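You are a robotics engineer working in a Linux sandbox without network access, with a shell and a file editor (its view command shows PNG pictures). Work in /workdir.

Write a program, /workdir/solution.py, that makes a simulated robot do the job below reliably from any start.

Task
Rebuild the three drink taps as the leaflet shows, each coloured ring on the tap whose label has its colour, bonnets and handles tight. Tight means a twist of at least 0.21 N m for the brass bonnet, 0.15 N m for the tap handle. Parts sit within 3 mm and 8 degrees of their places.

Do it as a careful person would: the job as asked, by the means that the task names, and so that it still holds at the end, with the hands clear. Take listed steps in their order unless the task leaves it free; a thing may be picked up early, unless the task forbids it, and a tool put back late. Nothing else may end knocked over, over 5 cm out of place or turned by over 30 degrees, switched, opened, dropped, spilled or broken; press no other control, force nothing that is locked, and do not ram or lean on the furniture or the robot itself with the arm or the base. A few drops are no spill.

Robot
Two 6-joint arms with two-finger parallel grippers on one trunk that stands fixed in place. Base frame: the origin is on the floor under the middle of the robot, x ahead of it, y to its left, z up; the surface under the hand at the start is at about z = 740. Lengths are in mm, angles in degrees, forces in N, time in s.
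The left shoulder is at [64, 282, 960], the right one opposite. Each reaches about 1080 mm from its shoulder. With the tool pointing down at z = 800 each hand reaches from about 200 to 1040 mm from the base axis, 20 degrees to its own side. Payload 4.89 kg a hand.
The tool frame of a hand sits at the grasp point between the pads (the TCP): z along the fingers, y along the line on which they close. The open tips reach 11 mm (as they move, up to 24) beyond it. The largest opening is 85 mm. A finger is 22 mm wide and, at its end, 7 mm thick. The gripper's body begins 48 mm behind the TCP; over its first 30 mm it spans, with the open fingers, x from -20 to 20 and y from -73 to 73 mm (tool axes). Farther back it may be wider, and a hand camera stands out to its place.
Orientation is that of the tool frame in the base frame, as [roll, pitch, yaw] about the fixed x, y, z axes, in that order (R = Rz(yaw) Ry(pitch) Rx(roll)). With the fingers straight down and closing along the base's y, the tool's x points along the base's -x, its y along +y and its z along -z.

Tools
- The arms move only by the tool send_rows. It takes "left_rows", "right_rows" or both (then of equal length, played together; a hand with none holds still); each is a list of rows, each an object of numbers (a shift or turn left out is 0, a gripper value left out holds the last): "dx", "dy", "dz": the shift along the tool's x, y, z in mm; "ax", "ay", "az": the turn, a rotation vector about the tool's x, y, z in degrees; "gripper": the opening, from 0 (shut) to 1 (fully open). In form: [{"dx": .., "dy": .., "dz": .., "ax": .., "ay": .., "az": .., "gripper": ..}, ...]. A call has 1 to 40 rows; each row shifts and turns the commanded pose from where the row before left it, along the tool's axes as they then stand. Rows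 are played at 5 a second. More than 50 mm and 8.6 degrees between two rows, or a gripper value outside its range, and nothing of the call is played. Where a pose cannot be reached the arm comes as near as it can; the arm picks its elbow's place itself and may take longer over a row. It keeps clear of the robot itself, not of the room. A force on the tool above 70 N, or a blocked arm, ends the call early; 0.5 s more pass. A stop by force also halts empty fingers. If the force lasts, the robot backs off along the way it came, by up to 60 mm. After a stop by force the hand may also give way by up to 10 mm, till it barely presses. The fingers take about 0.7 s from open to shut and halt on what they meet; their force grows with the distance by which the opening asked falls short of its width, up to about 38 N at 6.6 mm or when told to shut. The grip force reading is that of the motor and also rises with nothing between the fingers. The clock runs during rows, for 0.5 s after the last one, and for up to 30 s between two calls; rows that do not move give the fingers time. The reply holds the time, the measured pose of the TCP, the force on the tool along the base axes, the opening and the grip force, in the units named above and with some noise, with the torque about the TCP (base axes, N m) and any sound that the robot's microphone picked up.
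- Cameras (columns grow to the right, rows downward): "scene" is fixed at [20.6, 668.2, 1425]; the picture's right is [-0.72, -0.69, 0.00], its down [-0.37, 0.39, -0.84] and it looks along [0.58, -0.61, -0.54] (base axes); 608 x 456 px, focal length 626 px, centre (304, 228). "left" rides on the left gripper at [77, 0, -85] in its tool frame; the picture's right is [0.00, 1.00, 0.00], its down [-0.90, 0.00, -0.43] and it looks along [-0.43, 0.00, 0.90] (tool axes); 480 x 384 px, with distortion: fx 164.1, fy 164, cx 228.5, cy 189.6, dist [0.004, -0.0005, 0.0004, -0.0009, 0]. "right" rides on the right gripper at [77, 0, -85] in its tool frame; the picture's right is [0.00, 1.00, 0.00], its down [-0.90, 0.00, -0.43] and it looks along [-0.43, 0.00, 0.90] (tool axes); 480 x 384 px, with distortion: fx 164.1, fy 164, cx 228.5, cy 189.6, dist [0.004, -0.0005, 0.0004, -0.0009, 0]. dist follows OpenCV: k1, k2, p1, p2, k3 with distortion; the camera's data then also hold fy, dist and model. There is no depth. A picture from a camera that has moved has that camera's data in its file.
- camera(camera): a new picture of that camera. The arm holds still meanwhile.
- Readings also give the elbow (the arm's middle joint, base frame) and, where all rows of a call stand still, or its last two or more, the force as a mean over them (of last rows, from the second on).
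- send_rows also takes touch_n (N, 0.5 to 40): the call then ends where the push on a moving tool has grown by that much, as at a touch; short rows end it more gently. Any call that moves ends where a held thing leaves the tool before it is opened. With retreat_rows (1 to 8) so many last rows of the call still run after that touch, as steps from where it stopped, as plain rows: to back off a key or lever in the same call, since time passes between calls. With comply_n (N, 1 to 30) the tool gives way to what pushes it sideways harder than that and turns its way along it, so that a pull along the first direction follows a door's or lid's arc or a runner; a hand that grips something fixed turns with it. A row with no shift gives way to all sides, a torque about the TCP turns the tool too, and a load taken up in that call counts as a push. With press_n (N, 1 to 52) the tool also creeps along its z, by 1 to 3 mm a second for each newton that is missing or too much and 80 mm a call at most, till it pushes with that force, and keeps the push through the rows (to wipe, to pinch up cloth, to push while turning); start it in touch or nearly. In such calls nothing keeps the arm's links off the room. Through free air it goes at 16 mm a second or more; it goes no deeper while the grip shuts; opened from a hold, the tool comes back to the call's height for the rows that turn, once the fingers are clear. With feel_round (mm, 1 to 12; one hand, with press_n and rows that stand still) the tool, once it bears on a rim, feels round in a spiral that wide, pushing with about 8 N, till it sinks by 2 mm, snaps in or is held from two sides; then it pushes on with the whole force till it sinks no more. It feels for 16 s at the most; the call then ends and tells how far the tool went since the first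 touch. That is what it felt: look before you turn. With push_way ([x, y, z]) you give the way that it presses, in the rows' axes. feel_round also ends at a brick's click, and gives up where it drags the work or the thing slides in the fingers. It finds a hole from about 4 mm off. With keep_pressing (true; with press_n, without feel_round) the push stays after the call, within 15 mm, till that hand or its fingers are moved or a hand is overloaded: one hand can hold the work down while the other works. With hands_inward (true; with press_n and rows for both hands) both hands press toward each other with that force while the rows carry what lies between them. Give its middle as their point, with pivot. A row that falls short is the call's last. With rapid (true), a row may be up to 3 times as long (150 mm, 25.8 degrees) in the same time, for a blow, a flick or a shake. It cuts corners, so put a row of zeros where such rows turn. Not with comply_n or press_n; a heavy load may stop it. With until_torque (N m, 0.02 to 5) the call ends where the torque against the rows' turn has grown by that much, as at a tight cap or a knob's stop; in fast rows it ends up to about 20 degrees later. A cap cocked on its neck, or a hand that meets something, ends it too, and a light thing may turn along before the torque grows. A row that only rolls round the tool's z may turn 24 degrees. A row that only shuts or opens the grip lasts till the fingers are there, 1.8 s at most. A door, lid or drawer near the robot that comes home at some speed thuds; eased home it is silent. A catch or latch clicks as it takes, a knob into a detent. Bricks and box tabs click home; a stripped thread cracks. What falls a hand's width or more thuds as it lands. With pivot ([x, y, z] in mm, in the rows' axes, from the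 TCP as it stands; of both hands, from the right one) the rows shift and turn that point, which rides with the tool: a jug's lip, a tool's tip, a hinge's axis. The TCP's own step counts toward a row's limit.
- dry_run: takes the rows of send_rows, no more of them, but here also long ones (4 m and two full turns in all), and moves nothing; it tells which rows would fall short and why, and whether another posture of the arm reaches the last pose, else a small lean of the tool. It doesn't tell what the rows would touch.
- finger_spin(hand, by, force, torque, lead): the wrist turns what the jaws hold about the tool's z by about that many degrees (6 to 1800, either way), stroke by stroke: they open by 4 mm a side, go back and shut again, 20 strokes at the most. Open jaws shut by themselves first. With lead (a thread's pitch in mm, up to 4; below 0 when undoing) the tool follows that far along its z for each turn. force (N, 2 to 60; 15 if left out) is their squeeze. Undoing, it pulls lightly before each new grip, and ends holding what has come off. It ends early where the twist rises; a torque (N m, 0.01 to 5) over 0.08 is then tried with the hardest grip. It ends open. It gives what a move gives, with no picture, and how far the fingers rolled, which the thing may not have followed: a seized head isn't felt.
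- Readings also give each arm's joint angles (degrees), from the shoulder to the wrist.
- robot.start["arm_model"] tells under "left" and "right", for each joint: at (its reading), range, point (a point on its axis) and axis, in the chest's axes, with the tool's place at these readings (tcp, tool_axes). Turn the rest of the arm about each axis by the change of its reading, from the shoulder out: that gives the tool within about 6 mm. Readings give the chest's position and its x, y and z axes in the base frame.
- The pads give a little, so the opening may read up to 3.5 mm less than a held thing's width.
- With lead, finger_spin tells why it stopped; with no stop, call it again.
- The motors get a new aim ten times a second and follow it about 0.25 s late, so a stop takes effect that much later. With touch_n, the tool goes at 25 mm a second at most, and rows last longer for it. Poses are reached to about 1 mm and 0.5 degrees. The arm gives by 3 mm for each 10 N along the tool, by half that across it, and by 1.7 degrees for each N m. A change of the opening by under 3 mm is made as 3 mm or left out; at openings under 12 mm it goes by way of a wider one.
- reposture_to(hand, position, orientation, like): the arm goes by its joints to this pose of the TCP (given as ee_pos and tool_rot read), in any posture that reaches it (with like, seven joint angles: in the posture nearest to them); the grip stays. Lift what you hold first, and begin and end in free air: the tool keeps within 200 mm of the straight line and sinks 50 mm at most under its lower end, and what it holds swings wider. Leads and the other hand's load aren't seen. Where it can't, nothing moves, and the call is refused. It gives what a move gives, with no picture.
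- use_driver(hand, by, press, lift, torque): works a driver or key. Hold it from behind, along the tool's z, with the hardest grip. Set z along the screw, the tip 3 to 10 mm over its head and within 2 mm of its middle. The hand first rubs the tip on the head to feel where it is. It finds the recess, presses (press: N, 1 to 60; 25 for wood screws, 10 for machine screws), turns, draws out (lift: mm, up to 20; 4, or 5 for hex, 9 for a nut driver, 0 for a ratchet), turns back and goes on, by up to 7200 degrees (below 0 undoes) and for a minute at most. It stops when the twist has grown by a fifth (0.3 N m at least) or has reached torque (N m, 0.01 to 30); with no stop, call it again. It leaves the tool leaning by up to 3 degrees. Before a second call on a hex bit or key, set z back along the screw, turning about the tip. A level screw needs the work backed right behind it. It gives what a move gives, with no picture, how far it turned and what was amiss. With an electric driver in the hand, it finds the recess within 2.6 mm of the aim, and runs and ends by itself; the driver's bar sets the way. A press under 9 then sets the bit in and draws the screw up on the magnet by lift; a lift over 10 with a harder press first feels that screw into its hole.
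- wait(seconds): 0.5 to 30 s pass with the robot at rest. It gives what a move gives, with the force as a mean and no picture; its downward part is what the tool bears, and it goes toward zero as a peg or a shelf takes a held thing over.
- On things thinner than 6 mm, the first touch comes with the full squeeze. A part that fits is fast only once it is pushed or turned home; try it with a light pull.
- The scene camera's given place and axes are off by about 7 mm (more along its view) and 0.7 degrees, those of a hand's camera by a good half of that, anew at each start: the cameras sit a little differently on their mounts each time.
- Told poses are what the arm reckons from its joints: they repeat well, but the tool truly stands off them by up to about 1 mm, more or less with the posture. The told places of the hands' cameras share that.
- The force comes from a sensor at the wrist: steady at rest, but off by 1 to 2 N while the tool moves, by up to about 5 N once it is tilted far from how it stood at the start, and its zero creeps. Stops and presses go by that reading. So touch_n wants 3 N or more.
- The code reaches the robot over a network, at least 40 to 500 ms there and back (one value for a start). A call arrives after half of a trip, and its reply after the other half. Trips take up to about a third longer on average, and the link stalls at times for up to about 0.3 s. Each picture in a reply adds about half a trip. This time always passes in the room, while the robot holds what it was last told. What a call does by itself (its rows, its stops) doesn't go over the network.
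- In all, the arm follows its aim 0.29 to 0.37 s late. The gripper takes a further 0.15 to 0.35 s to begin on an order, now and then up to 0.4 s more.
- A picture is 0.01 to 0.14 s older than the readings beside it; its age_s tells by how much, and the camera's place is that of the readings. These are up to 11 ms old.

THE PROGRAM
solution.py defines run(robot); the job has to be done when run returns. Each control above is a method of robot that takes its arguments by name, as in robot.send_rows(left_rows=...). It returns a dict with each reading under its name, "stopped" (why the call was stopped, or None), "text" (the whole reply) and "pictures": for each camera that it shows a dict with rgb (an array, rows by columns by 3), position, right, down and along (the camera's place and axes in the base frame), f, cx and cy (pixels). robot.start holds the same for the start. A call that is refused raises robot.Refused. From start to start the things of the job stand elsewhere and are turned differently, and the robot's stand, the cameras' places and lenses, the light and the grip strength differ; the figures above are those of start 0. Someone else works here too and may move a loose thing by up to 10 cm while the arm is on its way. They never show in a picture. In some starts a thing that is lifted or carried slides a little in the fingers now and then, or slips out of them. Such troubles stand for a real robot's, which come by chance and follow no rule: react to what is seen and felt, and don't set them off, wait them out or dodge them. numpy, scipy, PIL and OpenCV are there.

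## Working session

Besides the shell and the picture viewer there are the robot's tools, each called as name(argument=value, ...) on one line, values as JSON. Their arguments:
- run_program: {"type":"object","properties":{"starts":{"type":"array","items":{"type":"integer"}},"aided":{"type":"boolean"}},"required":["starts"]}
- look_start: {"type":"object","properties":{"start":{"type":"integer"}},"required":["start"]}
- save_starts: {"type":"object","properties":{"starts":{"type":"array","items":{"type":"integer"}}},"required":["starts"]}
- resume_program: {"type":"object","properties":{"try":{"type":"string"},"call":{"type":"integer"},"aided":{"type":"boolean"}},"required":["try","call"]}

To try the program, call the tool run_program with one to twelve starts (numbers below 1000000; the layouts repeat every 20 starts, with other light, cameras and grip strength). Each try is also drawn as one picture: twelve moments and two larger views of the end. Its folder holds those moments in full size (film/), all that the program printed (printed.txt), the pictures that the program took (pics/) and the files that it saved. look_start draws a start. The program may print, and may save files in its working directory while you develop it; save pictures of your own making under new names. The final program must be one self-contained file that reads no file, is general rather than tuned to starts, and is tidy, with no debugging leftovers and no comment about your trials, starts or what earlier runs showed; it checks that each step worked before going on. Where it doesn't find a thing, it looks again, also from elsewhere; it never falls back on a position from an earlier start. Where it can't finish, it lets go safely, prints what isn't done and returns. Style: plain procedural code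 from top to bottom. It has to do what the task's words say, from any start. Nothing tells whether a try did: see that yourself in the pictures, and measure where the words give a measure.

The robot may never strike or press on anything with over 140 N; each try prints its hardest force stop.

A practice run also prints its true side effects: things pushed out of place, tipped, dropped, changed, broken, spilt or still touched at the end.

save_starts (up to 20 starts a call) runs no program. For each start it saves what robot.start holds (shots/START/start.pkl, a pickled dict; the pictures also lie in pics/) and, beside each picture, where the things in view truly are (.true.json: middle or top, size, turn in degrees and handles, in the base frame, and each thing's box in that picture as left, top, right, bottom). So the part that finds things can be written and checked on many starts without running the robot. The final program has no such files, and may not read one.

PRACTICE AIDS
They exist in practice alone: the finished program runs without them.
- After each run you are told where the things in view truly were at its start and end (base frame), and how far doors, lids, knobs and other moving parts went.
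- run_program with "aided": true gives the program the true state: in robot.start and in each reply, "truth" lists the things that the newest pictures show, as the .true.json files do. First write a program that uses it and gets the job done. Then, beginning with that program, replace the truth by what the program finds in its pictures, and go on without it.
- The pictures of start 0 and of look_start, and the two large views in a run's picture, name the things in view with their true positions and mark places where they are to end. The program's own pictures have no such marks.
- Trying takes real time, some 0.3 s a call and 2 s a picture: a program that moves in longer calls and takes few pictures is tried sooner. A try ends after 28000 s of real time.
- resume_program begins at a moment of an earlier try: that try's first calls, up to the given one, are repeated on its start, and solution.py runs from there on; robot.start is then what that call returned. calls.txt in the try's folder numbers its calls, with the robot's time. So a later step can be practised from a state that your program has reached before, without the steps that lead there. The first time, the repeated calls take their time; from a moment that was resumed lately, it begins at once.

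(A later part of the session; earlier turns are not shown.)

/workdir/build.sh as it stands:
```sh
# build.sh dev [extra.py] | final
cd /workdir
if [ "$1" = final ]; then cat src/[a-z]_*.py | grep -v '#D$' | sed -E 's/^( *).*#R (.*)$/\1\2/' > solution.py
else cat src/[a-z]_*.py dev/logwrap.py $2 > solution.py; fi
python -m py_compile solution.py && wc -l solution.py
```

```bash
cd /workdir && cat src/c_find.py src/d_look.py
```

```text
def ramp(value, low, high):
    return np.clip((value - low) / (high - low), 0, 1)


def looks(tone, what):
    """How much a tone looks like a material or colour, from 0 to 1."""
    red, yellow, light = np.moveaxis(tone, -1, 0)
    if what == 'wood':
        return ramp(abs(red + 0.03), 0.2, 0.13) * ramp(abs(yellow + 0.08), 0.4, 0.28) * ramp(light, -0.9, -0.7)
    if what == 'red':
        return ramp(red, 0.08, 0.22)
    if what == 'blue':
        return ramp(red, -0.36, -0.44) * ramp(yellow, -0.75, -0.9)
    if what == 'yellow':
        return ramp(yellow, 0.12, 0.3) * ramp(red, 0.03, -0.02)
    grey = ramp(red, -0.15, -0.22) * ramp(yellow, -0.35, -0.5)
    return grey * (ramp(light, -0.15, -0.3) if what == 'dark' else ramp(light, -0.25, -0.05))


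def layers(shots, z, *materials):
    """For each picture, a map of the table at height z: where the materials show, and where it sees at all."""
    spots = grid(*AREA, MAP_STEP, z)
    found, seen = [], []
    for shot in shots:
        uv = project(shot, spots)
        seen.append(sample(shot['clear'], uv))
        found.append(sum(sample(looks(shot['tone'], what), uv) for what in materials) * seen[-1])
    return np.array(found), np.array(seen)


def usual(shots, z, *materials):
    found, seen = layers(shots, z, *materials)
    return found.sum(0) / np.maximum(seen.sum(0), 1)


def best_pose(patches, yaws):
    """The pose at which rectangles (map, centres, half size) of a thing's own frame cover the most of their maps."""
    size = max(np.hypot(*(np.abs(centres).max(0) + half)) for _, centres, half in patches)
    around = grid((0, 0), np.ceil(size / MAP_STEP) * MAP_STEP, MAP_STEP, 0)
    best = (-np.inf, None)
    for yaw in yaws:
        spots, score = local((0, 0, yaw), around)[..., :2], 0
        for layer, centres, half in patches:
            kernel = sum(ramp(abs(spots - centre) - half, MAP_STEP / 2, -MAP_STEP / 2).prod(-1) for centre in centres)
            score = score + cv2.filter2D(layer.astype(np.float32), -1, kernel / kernel.sum(), borderType=cv2.BORDER_CONSTANT)
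        if score.max() > best[0]:
            row, column = np.unravel_index(score.argmax(), score.shape)
            best = (score.max(), np.r_[grid(*AREA, MAP_STEP, 0)[row, column, :2], yaw])
    return best


def rough_head(shots):
    labels, wood = usual(shots, LABEL_Z, *COLOURS), layers(shots, TABLE, 'wood')[0].max(0)
    steel = usual(shots, LABEL_Z, 'dark', 'white')
    score, pose = best_pose([(2 * labels, [(x, LABEL_Y) for x in TAP_X], LABEL_HALF),
                             (0.4 * wood, [(0, LABEL_Y - 30)], (140, 10)), (0.4 * steel, [(0, 0)], (140, 30))], range(0, 360, 3))
    return pose if score > 1.0 else None


def rough_rack(shots):
    dark, wood = usual(shots, RACK_Z, 'dark'), layers(shots, TABLE, 'wood')[0].max(0)
    x, y = RACK_HALF
    score, pose = best_pose([(2 * dark, [(0, 0)], RACK_HALF), (0.5 * wood, [(-x - 20, 0), (x + 20, 0)], (12, y)),
                             (0.5 * wood, [(0, -y - 20), (0, y + 20)], (x, 12))], range(0, 180, 4))
    return pose if score > 2.2 else None


def rough_leaflet(shots):
    """Middle of the leaflet's lower edge; its x axis points to the back."""
    wood = layers(shots, TABLE, 'wood')[0].max(0)
    paper = usual(shots, TABLE, 'white') * (1 - wood)
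    score, pose = best_pose([(paper, [(15, 0)], (15, LEAFLET_HALF)), (wood, [(-15, 0)], (15, LEAFLET_HALF)),
                             (0.5 * wood, [(15, -LEAFLET_HALF - 30), (15, LEAFLET_HALF + 30)], (15, 30))], range(-30, 31, 2))
    return pose if score > 1.5 else None


def fit_outline(shots, pose, outline, reaches, calibrate=()):
    """Lays an outline on the pictures' edges. Gives its pose, the share of it that fits and the camera's mount,
    of which the entries named in calibrate are fitted along."""
    mount, calibrate = arms[shots[0]['hand']]['mount'].copy(), list(calibrate)
    values = np.r_[pose, mount[calibrate]]
    for reach in reaches:
        points, ahead = place(values, outline[:, 0]), place(values, outline[:, 0] + 0.1 * outline[:, 1])
        edges = [find_edges(shot, points, ahead, reach, mount) for shot in shots]
        if sum(found.sum() for _, _, found, _ in edges) < 8:
            return np.array(pose, float), 0.0, mount
        start = values

        def misses(v):
            mount[calibrate] = v[3:]
            spots = place(v, outline[:, 0])
            return np.concatenate([((project(shot, spots, mount) - uv) * normal).sum(1)[found]
                                   for shot, (uv, normal, found, _) in zip(shots, edges)] + [0.01 * (v - start)])

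        values = least_squares(misses, start, loss='cauchy', f_scale=0.15 * reach, xtol=1e-5).x
    close = (abs(misses(values)[:-len(values)]) < 0.6).sum()
    return values[:3], close / max(sum(clear.sum() for _, _, _, clear in edges), 1), mount


def head_outline(necks):
    lines = [rectangle((x, LABEL_Y, LABEL_Z), LABEL_HALF) for x in TAP_X]
    return np.concatenate(lines + [circle((x, 0, NECK_Z), r) for x in TAP_X for r in NECK_RADII if necks])


def clearance(points):
    """Distance of each point from the head, the rack and the leaflet; below zero inside them."""
    points = np.asarray(points, float)
    room = np.full(points.shape[:-1], np.inf)
    for name, low, high in BLOCKS:
        if name in world:
            spots = local(world[name], points)
            if name == 'leaflet':
                spots[..., 0] = 0.8 * (spots[..., 0] - LEAFLET_LEAN * (spots[..., 2] - TABLE))
            beyond = np.maximum(np.array(low) - spots, spots - np.array(high))
            room = np.minimum(room, np.linalg.norm(np.maximum(beyond, 0), axis=-1) + np.minimum(beyond.max(-1), 0))
    return room


def in_sight(shot, point, margin):
    centre = camera_pose(shot)[0]
    rim = project(shot, circle(point, 16, 8)[:, 0])
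    return sample(shot['clear'], rim).min() > 0.99 and clearance(np.linspace(point, centre, 60)).min() > margin


def colour_of(tone):
    return max(HUES, key=lambda name: np.dot(tone * TONE_WEIGHT, HUES[name]))


def kind_of(shape, colour):
    return colour + ' ring' if shape == 'ring' else shape


def part_match(shot, near, shape, span):
    """Best place within span for a round top with a hole: its score, its middle and the top's tone."""
    height, radius = SHAPES[shape]
    spots = grid(near[:2], span, span / 9, near[2] + height).reshape(-1, 1, 3)
    hole, inner, outer, beyond = (sample(shot['tone'], project(shot, spots + circle((0, 0, 0), r, 16)[:, 0]))
                                  for r in (2, 7, radius - 2.2, radius + 2.5))
    top = (inner + outer).mean(1) / 2
    rim = np.minimum(np.linalg.norm((outer - beyond) * TONE_WEIGHT, axis=2), 0.6).mean(1)
    mottle = np.linalg.norm((np.concatenate([inner, outer], 1) - top[:, None]) * TONE_WEIGHT, axis=2).mean(1)
    score = rim + 0.5 * np.minimum(top[:, 2] - hole[..., 2].mean(1), 0.8) - mottle
    best = score.argmax()
    return score[best], spots[best, 0], top[best]


def locate(shot, near, shape, span):
    middle = part_match(shot, near, shape, span)[1]
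    return part_match(shot, (*middle[:2], near[2]), shape, span / 8)


def find_parts(shot):
    """The bushes, bonnets and rings that stand on the table in a picture; any other spot of their colours is a stray."""
    eye = camera_pose(shot)[0]
    spots = grid(*AREA, 2.5, TABLE + 9)
    uv = project(shot, spots)
    tone = sample(shot['tone'], uv)
    ground = (cv2.medianBlur(np.clip(tone * 80 + 128, 0, 255).astype(np.uint8), 31) - 128.0) / 80
    odd = cv2.GaussianBlur(np.linalg.norm((tone - ground) * TONE_WEIGHT, axis=2), (0, 0), 2.5)
    peaks = (odd == cv2.dilate(odd, np.ones((11, 11)))) & (odd > 0.25) & (looks(ground, 'wood') > 0.2)
    peaks &= (sample(shot['clear'], uv) > 0.99) & (np.linalg.norm(spots - eye, axis=2) < SIGHT)
    parts = []
    for spot, below, own in zip(spots[peaks], ground[peaks], cv2.blur(tone, (3, 3))[peaks]):
        if clearance(spot) < 3:
            continue
        fits = []
        for shape in SHAPES:
            score, middle, top = locate(shot, (*spot[:2], TABLE), shape, 18)
            colour = colour_of(top - below)
            if colour in {'bush': ('white',), 'bonnet': ('yellow', 'white'), 'ring': COLOURS}[shape] and in_sight(shot, middle, 0):
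                fits.append(dict(kind=kind_of(shape, colour), at=middle[:2], score=score, range=np.linalg.norm(middle - eye)))
        best = max(fits, key=lambda fit: fit['score'], default=None)
        colour = colour_of(own - below)
        if best and best['score'] > 0.4:
            parts.append(best)
        elif looks(own, colour) > 0.5 and in_sight(shot, spot, 15 if colour == 'white' else 5):
            parts.append(dict(kind=colour + ' stray', at=spot[:2], score=0.05, range=np.linalg.norm(spot - eye)))
    parts.sort(key=lambda part: -part['score'])
    return [part for i, part in enumerate(parts) if all(np.hypot(*(part['at'] - other['at'])) > 20 for other in parts[:i])]


def exact_middle(shot, shape, near, foot=TABLE):
    height, radius = SHAPES[shape]
    outline = np.concatenate([circle((0, 0, foot + height), r) for r in (HOLE_RADIUS, radius)])
    pose, share, _ = fit_outline([shot], (*near, 0), outline, (1.5, 1.2))
    return pose[:2], share


def plan_view(shot, near):
    """What a picture from right above shows at a spot: the part's kind, its middle and, if it lies on its side,
    the direction of its axis. None if no part is there."""
    spots = grid(near, 45, 1.0, TABLE + 15)
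    tone = sample(shot['tone'], project(shot, spots))
    table = clearance(spots) > 2
    tint = tone - np.median(tone[table], axis=0)
    odd = (np.linalg.norm((tint * TONE_WEIGHT)[..., :2], axis=2) > 0.33) & table
    odd = cv2.morphologyEx(odd.astype(np.uint8), cv2.MORPH_OPEN, np.ones((3, 3)))
    found = []
    for contour in cv2.findContours(odd, cv2.RETR_EXTERNAL, cv2.CHAIN_APPROX_SIMPLE)[0]:
        inside = cv2.fillConvexPoly(np.zeros_like(odd), cv2.convexHull(contour), 1) > 0
        if not 120 < inside.sum() < 1100 or np.hypot(*(spots[inside][:, :2].mean(0) - near)) > 25:
            continue
        colour = colour_of(np.median(tint[inside & (odd > 0)], axis=0))
        spread, axes = np.linalg.eigh(np.cov(spots[inside][:, :2].T))
        lying = spread[1] > 1.5 * spread[0]
        across = np.sqrt(spread[1] * (12 if lying else 16))
        shape = 'bush' if colour == 'white' else 'bonnet' if colour == 'yellow' and across > 28 else 'ring'
        log('plan', colour, round(across, 1), round(np.sqrt(spread[1] / spread[0]), 2))  #D
        found.append((kind_of(shape, colour), spots[inside][:, :2].mean(0), np.degrees(np.arctan2(axes[1, 0], axes[0, 0])) if lying else None))
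    return min(found, key=lambda part: np.hypot(*(part[1] - near)), default=None)


def rack_outline(shot, pose):
    """The rack's outline against the table: of each side the lower edge where the camera sees that side."""
    outline = rectangle((0, 0, RACK_Z), RACK_HALF, 5.0)
    eye = local(pose, camera_pose(shot)[0])
    outward = outline[:, 1, [1, 0]] * np.sign(outline[:, 0, :2])
    outline[((eye[:2] - outline[:, 0, :2]) * outward).sum(1) > 0, 0, 2] = TABLE
    return outline


def unmasked(shot):
    """The picture for a look between the fingers."""
    return dict(shot, clear=np.ones_like(shot['clear']))


def note_parts(shot):
    """Brings the list of loose parts up to date with a picture."""
    seen = [part for part in find_parts(shot) if part['at'][1] < PARTS_LEFT_LIMIT
            and ('stray' not in part['kind'] or all(np.hypot(*(part['at'] - at)) > 20 for at in world['blanks']))]
    eye = camera_pose(shot)[0]
    for old in world['parts']:
        spot = np.r_[old['at'], TABLE + 14]
        same = [part for part in seen if np.hypot(*(part['at'] - old['at'])) < 15]
        if same:
            votes = dict(old['votes'])
            votes[same[0]['kind']] = votes.get(same[0]['kind'], 0) + same[0]['score']
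            same[0].update(old if old['range'] < same[0]['range'] - 100 else {}, votes=votes, kind=max(votes, key=votes.get))
        elif np.linalg.norm(spot - eye) > min(old['range'] + 50, 450) or not in_sight(shot, spot, 12):
            seen.append(old)
    for part in seen:
        part.setdefault('votes', {part['kind']: part['score']})
    world['parts'] = seen


def tap_at(index):
    return place(world['head'], (TAP_X[index], 0, 0))[:2]


def wrist_yaw(hand, xy, *yaws):
    """Of equally good yaws the one that the wrist reaches with the least turning."""
    middle = heading(hand, xy)
    return min((middle + wrap(yaw - middle) for yaw in yaws),
               key=lambda yaw: (abs(yaw - middle) > WRIST_LIMIT, abs(yaw - arms[hand]['yaw'])))


def move_freely(hand, p, yaw, **options):
    """A move that must not meet anything. False if the held thing was lost on the way."""
    stopped = move(hand, p, yaw, **options)
    if stopped: log('travel stopped', stopped, measured(hand)[0])  #D
    if stopped and 'left the' not in stopped:
        raise RuntimeError('the %s arm was stopped on its way (%s)' % (hand, stopped))
    return not stopped


def travel(hand, xy, z, yaw, height=0.0, opening=None):
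    """Up to a safe height, across, and down to z, the other arm parked. False if the held thing was lost on the way."""
    if world['working'] != hand:
        park(world['working'])
        world['working'] = hand
    here = arms[hand]['p']
    height = max(height, world['safe'])
    legs = [((*here[:2], height), None, None)] if here[2] < height - 2 else []
    legs += [((*xy, max(height, z)), yaw, opening)] + ([((*xy, z), None, None)] if z < height else [])
    return all(move_freely(hand, p, leg_yaw, opening=leg_opening, settle=i == len(legs) - 1)
               for i, (p, leg_yaw, leg_opening) in enumerate(legs))


def park(hand):
    travel(hand, PARK[hand][:2], PARK[hand][2], -70 if hand == 'right' else 0, VIEW_Z)


def look(hand, xy, z, yaw):
    """A picture with the TCP as near to xy as the arm reaches."""
    out = np.array(xy, float) - arms[hand]['base']
    xy = arms[hand]['base'] + out * min(1, REACH / np.hypot(*out))
    z = max(z, world['safe']) if clearance(np.r_[xy, z - 24]) < 60 else z
    travel(hand, xy, z, wrist_yaw(hand, xy, yaw), min(z, VIEW_Z))
    return picture(hand)


def calibrate(hand):
    """Fits a camera's mount and the head's pose to views from all sides. Gives the pose, or None, and the higher views."""
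    arm, head = arms[hand], world['head']
    middle = heading(hand, head)
    yaws = sorted(middle + wrap(head[2] + 90 * k - middle) for k in range(4))
    high = [look(hand, tap_at(1), 960, yaw) for yaw in yaws]
    low = []
    for index, k in ((2, 3), (0, 3), (0, 2), (2, 1), (1, 0), (0, 1)):
        travel(hand, tap_at(index), 925, wrist_yaw(hand, tap_at(index), yaws[k]), opening=85)
        low.append(picture(hand))
    head, share, arm['mount'] = fit_outline(high, head, head_outline(False), (8, 6, 5, 4, 3), range(3, 6))
    head, share, arm['mount'] = fit_outline(high + low, head, head_outline(True), (3, 3, 2, 1.5, 1.5), range(6))
    log('calibrated' if hand == 'left' else 'right calibrated', head, share, arm['mount'])  #D
    if share < 0.55:
        arm['mount'] = np.zeros(6)
        return None, high
    return head, high


def read_labels(shots):
    """The labels' colours, tap by tap."""
    cover = {}
    for (index, x), colour, shot in itertools.product(enumerate(TAP_X), COLOURS, shots):
        uv = project(shot, place(world['head'], grid((x, LABEL_Y), LABEL_HALF, 2, LABEL_Z)))
        share = (looks(sample(shot['tone'], uv), colour) * sample(shot['clear'], uv)).mean()
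        cover[index, colour] = cover.get((index, colour), 0) + share
    return max(itertools.permutations(COLOURS), key=lambda order: sum(cover[pair] for pair in enumerate(order)))


def survey():
    """Finds the head, the rack, the leaflet and the loose parts, and calibrates both hand cameras on the head."""
    shots = []
    for shift in (0, -60, 40):
        shots += [look('left', (x + shift, y + shift / 2), VIEW_Z, yaw + shift / 2) for x, y, yaw in VIEWS['left']]
        found = dict(head=rough_head(shots), rack=rough_rack(shots), leaflet=rough_leaflet(shots))
        world.update({name: pose for name, pose in found.items() if pose is not None})
        log('rough', found)  #D
        head, close = calibrate('left') if 'head' in world and 'rack' in world else (None, None)
        if head is not None:
            break
    else:
        raise RuntimeError('the tap head and the rack were not both found')
    world.update(head=head, table=layers(shots, TABLE, 'wood')[0].max(0))
    world['labels'] = read_labels(close)
    for shot in shots:
        note_parts(shot)
    darkness = [sum(sample(shot['tone'], project(shot, place(world['rack'], [(x, y, 835) for y in RACK_Y])))[:, 2].mean()
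                    for shot in shots if in_sight(shot, np.r_[world['rack'][:2], 870], 0)) for x in RACK_X.values()]
    world['rack'][2] += 180 if darkness[0] < darkness[1] else 0
    log('parts', world['labels'], darkness, world['rack'], [(p['kind'], p['at'].round()) for p in world['parts']])  #D
    calibrate('right')


def head_in_place(shot, index, frontal):
    """Checks the head against a picture taken over a tap; a view of all the labels also follows a small shift."""
    fits = [fit_outline([shot], world['head'], head_outline(False), reaches) for reaches in ((1.5, 1.2), (4, 2, 1.5))]
    pose, share, _ = fits[int(fits[1][1] > fits[0][1] + 0.1)]
    shift = np.hypot(*(place(pose, (TAP_X[index], 0, 0))[:2] - tap_at(index)))
    log('head', index, round(share, 2), place(pose, (TAP_X[index], 0, 0))[:2] - tap_at(index))  #D
    if frontal and share > 0.7 and shift > 0.6:
        world['head'] = pose
        return True
    return share > 0.5 and shift < 2


def find_head_again(height):
    for spread in (0, 90):
        head = world['head']
        shots = [look('left', head[:2] + spread * direction(yaw), max(height, 1000), yaw)
                 for yaw in head[2] + np.array([30, 90, 150])]
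        pose = rough_head(shots)
        if pose is not None:
            pose, share, _ = fit_outline(shots, pose, head_outline(False), (5, 4, 3, 2, 1.5))
            log('head again', pose, share)  #D
            if share > 0.45:
                world['head'] = pose
                return
    raise RuntimeError('the tap head was not found again')


def find_rack():
    """Measures the rack from right above it."""
    for yaw in world['rack'][2] + np.array([180, 180, 120, 240, 90]):
        before = world['rack']
        shot = look('left', before[:2] + CAMERA_AT[0] * direction(yaw), 960, yaw)
        pose, share, _ = fit_outline([shot], before, rack_outline(shot, before), (4, 3, 2, 1.5))
        if share < 0.55:
            pose = rough_rack([shot])
            if pose is None:
                continue
            pose[2] = before[2] + wrap(2 * (pose[2] - before[2])) / 2
            pose, share, _ = fit_outline([shot], pose, rack_outline(shot, pose), (5, 3, 2, 1.5))
        log('rack', pose, round(share, 2))  #D
        world['rack'] = pose
        if share > 0.5 and np.hypot(*(pose - before)[:2]) < 25:
            return
    raise RuntimeError('the rack was not found again')
```

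```bash
cd /workdir && cat src/e_pick.py src/f_fit.py
```

```text
def shape_of(kind):
    return kind.split()[-1]


def holding(hand):
    return arms[hand]['held'] is not None and abs(reading(hand, 'width') - arms[hand]['width']) < 2.5


def release(hand):
    grip(hand, HOLD[shape_of(arms[hand]['held'])]['opening'])
    arms[hand]['held'] = None


def seize(hand, kind, width=None):
    """Shuts the jaws on a part, and opens them again if what they meet is not as wide as it should be."""
    arms[hand].update(held=kind, width=grip(hand, 0), gripped_at=measured(hand)[0][2])
    if abs(arms[hand]['width'] - (width or HOLD[shape_of(kind)]['width'])) > 1.8:
        log('ODD width', kind, arms[hand]['width'])  #D
        release(hand)
    return holding(hand)


def hand_points(opening):
    """Points on the gripper and its camera, in the frame of a level hand with z up."""
    half = opening / 2
    levels = ((-22, 11, half + 8), (0, 11, half + 11), (20, 13, half + 24), (48, 20, half + 42), (78, 20, half + 42), (78, 33, 22))
    points = [(i * x, j * y, z) for z, x, y in levels for i in (-1, 0, 1) for j in (-1, 1)]
    return np.array(points + [(-x, y, z) for x in (57, 85, 112) for y in (-22, 22) for z in (74, 110)], float)


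def hand_room(xy, z, yaw, opening):
    """The gap between a level hand and the head, the rack and the leaflet."""
    return clearance(place((*xy, yaw), hand_points(opening)) + [0, 0, z]).min()


def grasp_room(xy, yaw, hold):
    """The gap round a hand that takes a part off the table, other parts included."""
    points = place((*xy, yaw), hand_points(hold['opening']))
    low = points[points[:, 2] + hold['take'] < TABLE + 30, :2]
    gaps = [max(np.linalg.norm(low - other['at'], axis=1).min() - 16, 0) for other in world['parts']]
    return min([hand_room(xy, hold['take'], yaw, hold['opening'])] + gaps)


def grasp_yaw(hand, xy, hold, wish):
    """The yaw nearest to the one wished for at which the hand has room round a part."""
    yaws = heading(hand, xy) + np.arange(-160, 161, 5)
    return max(yaws, key=lambda yaw: min(grasp_room(xy, yaw, hold), 15) - 0.01 * abs(yaw - wish))


def reaches(hand, xy):
    return np.linalg.norm(xy - arms[hand]['base']) < REACH


def forget(part):
    world['parts'] = [other for other in world['parts'] if other is not part]


def remember(kind, at):
    world['parts'].append(dict(kind=kind, at=at, range=400, votes={kind: 1}))


def stray_of(kind):
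    return {'bonnet': 'yellow', 'bush': 'white'}.get(kind, kind.split()[0]) + ' stray'


def candidates(kind):
    """The known parts of a kind, nearest first, and after them the strays of its colour."""
    return sorted((part for part in world['parts'] if part['kind'] in (kind, stray_of(kind))),
                  key=lambda part: (part['kind'] != kind, np.linalg.norm(part['at'] - arms['left']['base'])))


def look_around(hand, xy):
    for yaw in arms[hand]['yaw'] + np.array([0, 150]):
        note_parts(look(hand, xy, 980, yaw))


def search(kind):
    """Looks over the whole table, from more and more sides, until a part of this kind shows."""
    for turn, hand in itertools.product((0, 130, -130), ('left', 'right')):
        for x, y, yaw in VIEWS[hand]:
            note_parts(look(hand, (x - abs(turn), y), VIEW_Z, yaw + turn))
            if candidates(kind):
                return
    raise RuntimeError('no %s was found' % kind)


def approach(hand, kind, xy, yaw):
    """Brings the open hand close over a part on the table and looks between the fingers."""
    hold = HOLD[shape_of(kind)]
    log('room', round(hand_room(xy, hold['take'], yaw, hold['opening']), 1))  #D
    if hand_room(xy, hold['take'], yaw, hold['opening']) < -3:
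        raise RuntimeError('the hand has no room round the %s' % kind)
    travel(hand, xy, hold['take'] + 36, yaw, opening=hold['opening'])
    return unmasked(picture(hand))


def pick(hand, kind, xy, width=None):
    take = HOLD[shape_of(kind)]['take']
    move(hand, (*xy, take + 20), settle=True)
    if move(hand, (*xy, take), step=5, touch_n=6) and measured(hand)[0][2] > take + 3:
        log('take touched', measured(hand)[0])  #D
        return False
    return seize(hand, kind, width)


def take_part(hand, part):
    """Takes an upright part off the table. False if it is not there, or not in the jaws afterwards."""
    kind, shape = part['kind'], shape_of(part['kind'])
    forget(part)
    yaw = grasp_yaw(hand, part['at'], HOLD[shape], wrist_yaw(hand, part['at'], world['head'][2] + 90))
    shot = approach(hand, kind, part['at'], yaw)
    score, middle, top = locate(shot, (*part['at'], TABLE), shape, 9)
    xy, share = exact_middle(shot, shape, middle[:2])
    colour = max(COLOURS, key=lambda name: np.dot(top[:2] * TONE_WEIGHT[:2], HUES[name][:2]))
    log('take', hand, kind, part['at'], xy - part['at'], round(yaw), round(score, 2), round(share, 2), colour)  #D
    if score > UPRIGHT and kind_of(shape, colour) == kind and pick(hand, kind, xy):
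        return True
    look_around(hand, part['at'])
    for other in world['parts']:
        if other['kind'] == kind and np.linalg.norm(other['at'] - part['at']) < 6:
            other.update(kind=stray_of(kind), votes={stray_of(kind): 10})
    return False


def free_spot(near, behind=(0.0, 0.0)):
    """A clear piece of table that both arms reach, with nothing in the way from there to behind it."""
    spots = grid(*AREA, MAP_STEP, TABLE + 5)
    good = cv2.blur(world['table'], (21, 21)) > 0.93
    for arm in arms.values():
        good &= np.linalg.norm(spots[..., :2] - arm['base'], axis=2) < REACH - 50
    for shift in np.linspace((0, 0, 0), (*behind, 0), 4):
        good &= clearance(spots + shift) > 75
        for part in world['parts']:
            good &= np.linalg.norm((spots + shift)[..., :2] - part['at'], axis=2) > 65
    if not good.any():
        raise RuntimeError('there is no free spot on the table')
    return min(spots[good][:, :2], key=lambda spot: np.linalg.norm(spot - near))


def carry(hand, xy, z, yaw):
    """Brings the held part to xy and z. If it is lost on the way, looks where it went and gives False.

    A small part stays close over the table as far as the hand has room, so that it cannot fall far."""
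    arm = arms[hand]
    shape = shape_of(arm['held'])
    low, arrived = HOLD[shape]['take'] + LOW_CARRY, False
    if shape in SHAPES and arm['p'][2] < low + 5:
        poses = np.linspace((*arm['p'][:2], arm['yaw']), (*xy, yaw), 60)
        room = np.array([hand_room(pose[:2], low, pose[2], arm['width']) for pose in poses])
        count = np.logical_and.accumulate(room >= min(25, room[0] - 1)).sum()
        log('glide', count, round(np.hypot(*(poses[count - 1][:2] - xy))))  #D
        for pose in poses[[0, count - 1]]:
            if holding(hand):
                move_freely(hand, (*pose[:2], low), pose[2], step=25)
        arrived = count == len(poses) and z <= low
    if holding(hand) and not arrived:
        travel(hand, xy, z, yaw, HOLD[shape]['carry'])
    if not holding(hand):
        log('LOST', arm['held'], measured(hand)[0], reading(hand, 'width'))  #D
        arm['held'] = None
        look_around(hand, arm['p'][:2])
    return holding(hand)


def set_down(hand):
    """Stands the held part on the nearest free spot."""
    kind = arms[hand]['held']
    hold = HOLD[shape_of(kind)]
    spot = free_spot(arms[hand]['p'][:2])
    if carry(hand, spot, hold['take'] + LOW_CARRY, grasp_yaw(hand, spot, hold, arms[hand]['yaw'])):
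        move(hand, (*spot, hold['take'] + 12), settle=True)
        move(hand, (*spot, hold['take'] - 2), step=4, touch_n=4)
        release(hand)
        remember(kind, spot)


def tip_over(yaw):
    """The right hand leans the part that it holds, the side toward its camera up, and lets it settle on the table."""
    lean = Rot.from_euler('y', TIP_ANGLE, degrees=True)
    spot = free_spot(TIP_AT, 240 * direction(yaw))
    if carry('right', spot, HOLD[shape_of(arms['right']['held'])]['take'] + LOW_CARRY, yaw):
        move_freely('right', (*spot, TABLE + 42), yaw, lean=lean, settle=True)
        move('right', (*spot, TABLE + 15), yaw, lean, step=3, touch_n=4)
        log('tipped', spot, measured('right')[0], reading('right', 'width'))  #D
        release('right')
        move_freely('right', (*spot, TABLE + 90), yaw, lean=lean)
        move_freely('right', (*spot, TABLE + 130), yaw, settle=True)
        look_around('right', spot)


def look_down_on(hand, at):
    """A picture with the camera right above a spot, as low as there is room for."""
    views = [(at + CAMERA_AT[0] * direction(yaw), z, yaw) for z in (850, world['safe'])
             for yaw in heading(hand, at) + np.array([150, -150, 120, -120, 90, -90])]
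    xy, z, yaw = next(view for view in views if view[1] > 850 or hand_room(*view, 50) > 20)
    travel(hand, xy, z, wrist_yaw(hand, xy, yaw), opening=50)
    return picture(hand)


def stand_up(stray):
    """Looks closely at a stray. A part on its side or upside down is given a quarter turn, always the same way round."""
    forget(stray)
    hand = 'right' if reaches('right', stray['at']) else 'left'
    seen = plan_view(look_down_on(hand, stray['at']), stray['at'])
    log('ODD stray', stray['kind'], stray['at'], seen)  #D
    if seen is None:
        world['blanks'].append(stray['at'])
        return look_around(hand, stray['at'])
    kind, at, axis = seen
    hold, wish, by_ends = HOLD[shape_of(kind)], heading('right', TIP_AT) - 70, False
    if axis is None:
        if kind != 'bonnet' or locate(approach(hand, kind, at, grasp_yaw(hand, at, hold, wish)), (*at, TABLE), kind, 9)[0] > UPRIGHT:
            return remember(kind, at)
    else:
        grasps = [(wrist_yaw(hand, at, axis + 90 * k), k % 2) for k in range(4)]
        yaw, by_ends = max((grasp for grasp in grasps if abs(grasp[0] - heading(hand, at)) < WRIST_LIMIT),
                           key=lambda grasp: min(grasp_room(at, grasp[0], hold), 6) - 4 * grasp[1] - 0.002 * abs(grasp[0] - wish))
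        approach(hand, kind, at, yaw)
    if not pick(hand, kind, at, SHAPES[shape_of(kind)][0] if by_ends else None):
        look_around(hand, at)
    elif hand == 'right' and not by_ends:
        tip_over(wish)
    else:
        set_down(hand)


def fetch_part(kind):
    """Gets a bush, a bonnet or a ring into the left hand; the right hand brings over what is out of its reach."""
    for _ in range(14):
        if not candidates(kind):
            search(kind)
        part = candidates(kind)[0]
        if part['kind'] != kind:
            stand_up(part)
        elif reaches('left', part['at']):
            if take_part('left', part):
                return
        elif take_part('right', part):
            set_down('right')
    raise RuntimeError('the %s could not be picked up' % kind)


def rack_slot(kind, rack):
    return place(rack, (RACK_X[kind], RACK_Y[world[kind]], 0))[:2]


def fetch_from_rack(kind):
    hold = HOLD[kind]
    for _ in range(5):
        find_rack()
        rack = world['rack']
        xy = rack_slot(kind, rack)
        travel('left', xy, hold['take'] + 38, wrist_yaw('left', xy, rack[2] + 180), opening=hold['opening'])
        shot = picture('left')
        pose, share, _ = fit_outline([shot], rack, rack_outline(shot, rack), (3, 2))
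        log('rack near', pose - rack, round(share, 2))  #D
        in_place = share > 0.4 and np.linalg.norm(rack_slot(kind, pose) - xy) < 4
        if in_place and not move('left', (*xy, hold['take']), step=5, touch_n=6) and seize('left', kind):
            move('left', (*xy, hold['take'] + 30), step=8)
            return
    raise RuntimeError('no %s could be taken from the rack' % kind)


def height():
    return measured('left')[0][2]


def pressing(rows, force, **options):
    """Plays rows while the left hand presses down; returns why they were stopped, or None."""
    stopped = send('left', rows, press_n=force, **options)['stopped']
    p, rotation = measured('left')
    set_belief('left', p - [0, 0, 0.3 * max(reading('left', 'contact_force')[2], 0)], rotation)
    return stopped


def lower_home(aim, top, seat):
    """Lowers the held part from top to seat, feeling for the way where it meets a rim. True if it got there."""
    kind, yaw = arms['left']['held'], arms['left']['yaw']
    move('left', (*aim, top), settle=True)
    for radius in (3, 4, 6, 0):
        stopped = move('left', (*aim, seat - 5), yaw, step=3, touch_n=4)
        log('lowered', measured('left')[0] - [*aim, seat], reading('left', 'contact_force'), (stopped or '')[:40])  #D
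        before = height()
        if radius and before > seat + 3.5 and holding('left'):
            stopped = pressing([{}] * 5, 6, feel_round=radius)
            log('felt', radius, measured('left')[0] - [*aim, seat], reading('left', 'contact_force'), (stopped or '')[:60])  #D
        if not holding('left'):
            log('ODD lost lowering')  #D
            move('left', (*aim, top), yaw)
            release('left')
            return not move('left', (*aim, seat + 2), yaw, step=5, touch_n=4) and seize('left', kind)
        if height() < seat + 3.5:
            return True
        if height() > before - 2:
            move('left', (*aim, before + 4), yaw, settle=True)
    return False


def let_go():
    release('left')
    move('left', arms['left']['p'] + [0, 0, 30], step=15)


def put_back(hand):
    """Returns the held part to the table or to its place in the rack."""
    kind = arms[hand]['held']
    if kind not in RACK_X:
        return set_down(hand)
    xy, take = rack_slot(kind, world['rack']), HOLD[kind]['take']
    if carry(hand, xy, take + 45, wrist_yaw(hand, xy, world['rack'][2] + 180)):
        lower_home(xy, take + 40, take)
    if holding(hand):
        let_go()


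def over_tap(index):
    """Brings the held part over its tap. Returns where the TCP has to go down, or None if the part was lost."""
    shape = shape_of(arms['left']['held'])
    hold = HOLD[shape]
    for _ in range(3):
        head = world['head']
        yaw = wrist_yaw('left', tap_at(index), *((head[2], head[2] + 180) if shape == 'lever' else (head[2] + 90,)))
        if not carry('left', tap_at(index), hold['hover'], yaw):
            return None
        shot = picture('left')
        if head_in_place(shot, index, shape != 'lever'):
            break
        find_head_again(hold['carry'])
    else:
        raise RuntimeError('the tap head is not where it was measured')
    if shape not in SHAPES:
        return tap_at(index)
    foot = shot['tcp'][2] - (arms['left']['gripped_at'] - TABLE)
    score, middle, _ = part_match(unmasked(shot), (*shot['tcp'][:2], foot), shape, 6)
    xy, share = exact_middle(unmasked(shot), shape, middle[:2], foot)
    log('in hand', round(score, 2), round(share, 2), turn_z(-yaw).apply([*(xy - shot['tcp'][:2]), 0])[:2])  #D
    off_middle = np.dot(xy - shot['tcp'][:2], direction(yaw)) if share > 0.3 else 0.0
    return tap_at(index) - off_middle * direction(yaw)


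def regrip(index, z):
    """Lets go, winds the wrist back as far as it goes and takes hold again."""
    kind, xy = arms['left']['held'], tap_at(index)
    release('left')
    move('left', (*xy, z), heading('left', xy) + WRIST_LIMIT - 2, settle=True)
    world['zero'] = reading('left', 'moment')[2]
    return seize('left', kind)


def turn_left_over(index):
    return arms['left']['yaw'] - (heading('left', tap_at(index)) - WRIST_LIMIT + 2)


def nudge(angle):
    """Turns the held part a little; returns the torque with which it then resists being tightened."""
    send('left', [{'az': angle}, {}, {}])
    set_belief('left', arms['left']['p'], measured('left')[1])
    return reading('left', 'moment')[2] - world['zero']


def tighten(thread, index):
    """Turns on in small steps while the twist grows. True when it is firm, or stays high while the pads slip."""
    twists = []
    while turn_left_over(index) > 8:
        twists.append(nudge(4.0))
        high = sum(twist > thread['enough'] for twist in twists)
        if high > 10 or (high > 1 and twists[-1] > thread['firm']):
            log('curve', np.array(twists))  #D
            return True
        if len(twists) > 3 and max(twists[-4:]) < 0.06:
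            break
    log('curve on', np.array(twists))  #D
    return False


def screw_down(kind, index):
    """Turns a bonnet or a handle down its thread and tightens it. What binds before the thread's end is backed off."""
    thread, turned = THREAD[kind], 0.0
    for _ in range(18):
        start, count = arms['left']['yaw'], int(turn_left_over(index) / 22)
        stopped = count > 0 and pressing([{'az': 22.0}] * count, 3, until_torque=0.12)
        log('stroke', count, measured('left')[0] - [*tap_at(index), 0], round(arms['left']['yaw']), reading('left', 'contact_force'), (stopped or '')[:40])  #D
        if stopped and turned + start - arms['left']['yaw'] < thread['turn']:
            log('ODD binds')  #D
            pressing([{'az': -22.0}] * max(1, int((start - arms['left']['yaw']) / 22)), 3)
        elif stopped and tighten(thread, index):
            log('turned', round(turned + start - arms['left']['yaw']))  #D
            if kind == 'handle':
                # The lever has twisted in its slot; this takes it back toward straight.
                log('back', round(nudge(-8.0), 2))  #R nudge(-8.0)
            return True
        turned += start - arms['left']['yaw']
        if turn_left_over(index) < 60 and not regrip(index, min(height(), thread['hold'])):
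            break
    return False


def mount(kind, index):
    """Fetches one part and fits it to a tap."""
    shape = shape_of(kind)
    hold = HOLD[shape]
    for _ in range(5):
        log('==', kind, index)  #D
        if shape in RACK_X:
            fetch_from_rack(kind)
        else:
            fetch_part(kind)
        aim = over_tap(index)
        if aim is not None and lower_home(aim, hold['hover'] - 3, hold['seat']):
            break
        if holding('left'):
            log('ODD put back')  #D
            move('left', (*arms['left']['p'][:2], hold['hover']), step=8)
            put_back('left')
    else:
        raise RuntimeError('the %s did not go onto its tap' % kind)
    if shape in RACK_X:
        world[kind] += 1
    tight = shape not in THREAD or screw_down(kind, index)
    if shape == 'handle':
        world['safe'] = 1010
    if holding('left'):
        let_go()
    if not tight:
        raise RuntimeError('the %s did not get tight' % kind)


def clear_hands():
    """Puts down what the working hand still holds and takes it out of the way."""
    hand = world['working']
    try:
        if holding(hand):
            put_back(hand)
        park(hand)
    except RuntimeError as trouble:
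        print('The %s hand could not be cleared: %s.' % (hand, trouble))
        grip(hand, 50)


def run(robot):
    begin(robot)
    steps = [(shape, index) for shape in ('lever', 'bush', 'bonnet', 'ring', 'handle') for index in range(3)]
    try:
        survey()
        while steps:
            shape, index = steps[0]
            mount(kind_of(shape, world['labels'][index]), index)
            steps.pop(0)
    except Exception as trouble:
        import traceback; traceback.print_exc()  #D
        print('Stopped: %s. Not done: %s.' % (trouble, ', '.join('%s on tap %d' % (shape, index + 1) for shape, index in steps)))
    clear_hands()
```

```bash
cd /workdir && cat > dev/lint.py <<'EOF'
import ast, builtins, sys, symtable
src = open(sys.argv[1]).read()
tree = ast.parse(src)
top = symtable.symtable(src, 'x', 'exec')
defined = {s.get_name() for s in top.get_symbols() if s.is_assigned() or s.is_imported() or s.is_namespace()}
used = set()
def walk(t):
    for s in t.get_symbols():
        if s.is_global() and s.is_referenced():
            used.add(s.get_name())
            if s.get_name() not in defined and not hasattr(builtins, s.get_name()):
                print('undefined', s.get_name(), 'in', t.get_name())
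    for c in t.get_children():
        walk(c)
walk(top)
print('unused globals', sorted(defined - used - {'run'}))
for f in ast.walk(tree):
    if isinstance(f, ast.FunctionDef):
        st = {n.id for n in ast.walk(f) if isinstance(n, ast.Name) and isinstance(n.ctx, ast.Store)} | {a.arg for a in f.args.args}
        ld = {n.id for n in ast.walk(f) if isinstance(n, ast.Name) and isinstance(n.ctx, ast.Load)}
        if st - ld - {'_'}:
            print('unused local', f.name, st - ld - {'_'})
print('longest', max(map(len, src.splitlines())))
EOF
sh build.sh final && python dev/lint.py solution.py; cat dev/logwrap.py; cat dev/sum.sh; cat dev/x3.py; ls runs | tail -20; sh build.sh dev
```

```text
1070 solution.py
unused globals []
unused local set_belief {'y', 'x'}
unused local take_part {'share'}
unused local lower_home {'stopped'}
unused local over_tap {'score'}
longest 143


import pickle
np.set_printoptions(precision=2,suppress=True,linewidth=250)
class Log:
    def __init__(s,robot):
        s.robot=robot; s.start=robot.start; s.Refused=robot.Refused; s.log=[('start',{},s.pack(robot.start))]; s.truth=robot.start.get('truth'); s.n=0; s.out=open('log.txt','w')
    def pack(s,r):
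        r=dict(r); r.pop('text',None)
        if r.get('pictures'): r['pictures']={k:dict(v,rgb=cv2.imencode('.png',v['rgb'])[1]) for k,v in r['pictures'].items()}
        return r
    def __getattr__(s,n):
        f=getattr(s.robot,n)
        def g(**kw):
            r=f(**kw); s.log.append((n,kw,s.pack(r))); s.n+=1
            if r.get('truth'): s.truth=r['truth']
            for k in r:
                if ('sound' in k or 'hear' in k) and r[k]: log('SOUND',k,r[k])
            return r
        return g
    def note(s,*a): s.log.append(('note',a,{}))
    def save(s):
        pickle.dump(s.log,open('log.pkl','wb')); s.out.close()
def log(*a):
    r=io['robot']; t=' '.join(str(x) for x in a).replace('np.float64','').replace('np.float32','').replace('array','')
    r.note(t); r.out.write(f"[{r.n}|{len(r.log)-1}|{io['reply']['time_s']:.0f}s] {t}\n"); r.out.flush()
real_run=run
def run(robot):
    robot=Log(robot)
    try: (main if 'main' in globals() else real_run)(robot)
    finally:
        log('END'); robot.save()
for d in /workdir/runs/$1_start*; do echo "# ${d##*_start} $(head -c 200 $d/printed.txt | head -2) felt:$(grep -c felt $d/log.txt) turned:$(grep -o 'turned [0-9]*' $d/log.txt | cut -c8- | tr '\n' ' ') back:$(grep -o 'back .*' $d/log.txt | cut -c6- | tr '\n' ' ')"
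grep -E "LOST|SOUND|travel|touched|head again|ODD" $d/log.txt | cut -c1-190 | head -${2:-8}; done
def main(robot):
    begin(robot); world.update({'idle twist':0}, parts=[], safe=935)
    survey(); park('left')
    for kind,n in (('bonnet',4),('yellow ring',2),('blue ring',2)):
        part=min((p for p in world['parts'] if p['kind']==kind),key=lambda p:np.hypot(*(p['at']-TIP_AT)))
        hold=HOLD[shape_of(kind)]
        if not take_part('right',part): continue
        for k in range(n):
            tip_over(kind)
            p=arms['right']['p'][:2].copy(); yaw=arms['right']['yaw']
            look('right',p,980,yaw)
            t=min((t for t in robot.truth if kind in t['name']),key=lambda t:np.hypot(*(t['centre'][:2]-p)))
            print(kind,k,p,round(yaw),t); xy=np.array(t['centre'][:2])
            log('SET',kind,k,t['centre'],t['tilt'],yaw)
            for z,dy in ((935,40),(850,110),(800,70)):
                w=wrist_yaw('right',xy,yaw+dy)
                q=xy+77*turn_z(w).apply((1,0,0))[:2]
                move('right',(*q,z),w,settle=True); picture('right')
            for dy in (180,0):
                move('right',(*xy,802),wrist_yaw('right',xy,yaw+dy),opening=hold['opening'],settle=True); picture('right')
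            if k==n-1: world['parts'].append(dict(kind='done',at=xy)); break
            move('right',(*xy,786),settle=True); move('right',(*xy,766),step=5,touch_n=6); print('width',grip('right',0))
        part=dict(kind=kind,at=xy); world['parts'].pop()
        if take_part('right',part):
            world['parts'].append(dict(kind='done',at=xy)); world['parts'].append(dict(kind='done',at=xy+[0,-80])); set_down('right',kind); world['parts'][-3:]=[dict(world['parts'][-1],kind='done')]
    park('right')
022_start133
022_start134
022_start135
023_start135
024_start135
025_start135
026_start132
026_start136
026_start137
026_start138
026_start139
026_start200
026_start201
026_start202
026_start203
026_start204
026_start205
026_start206
027_start207
027_start208
1131 solution.py
```

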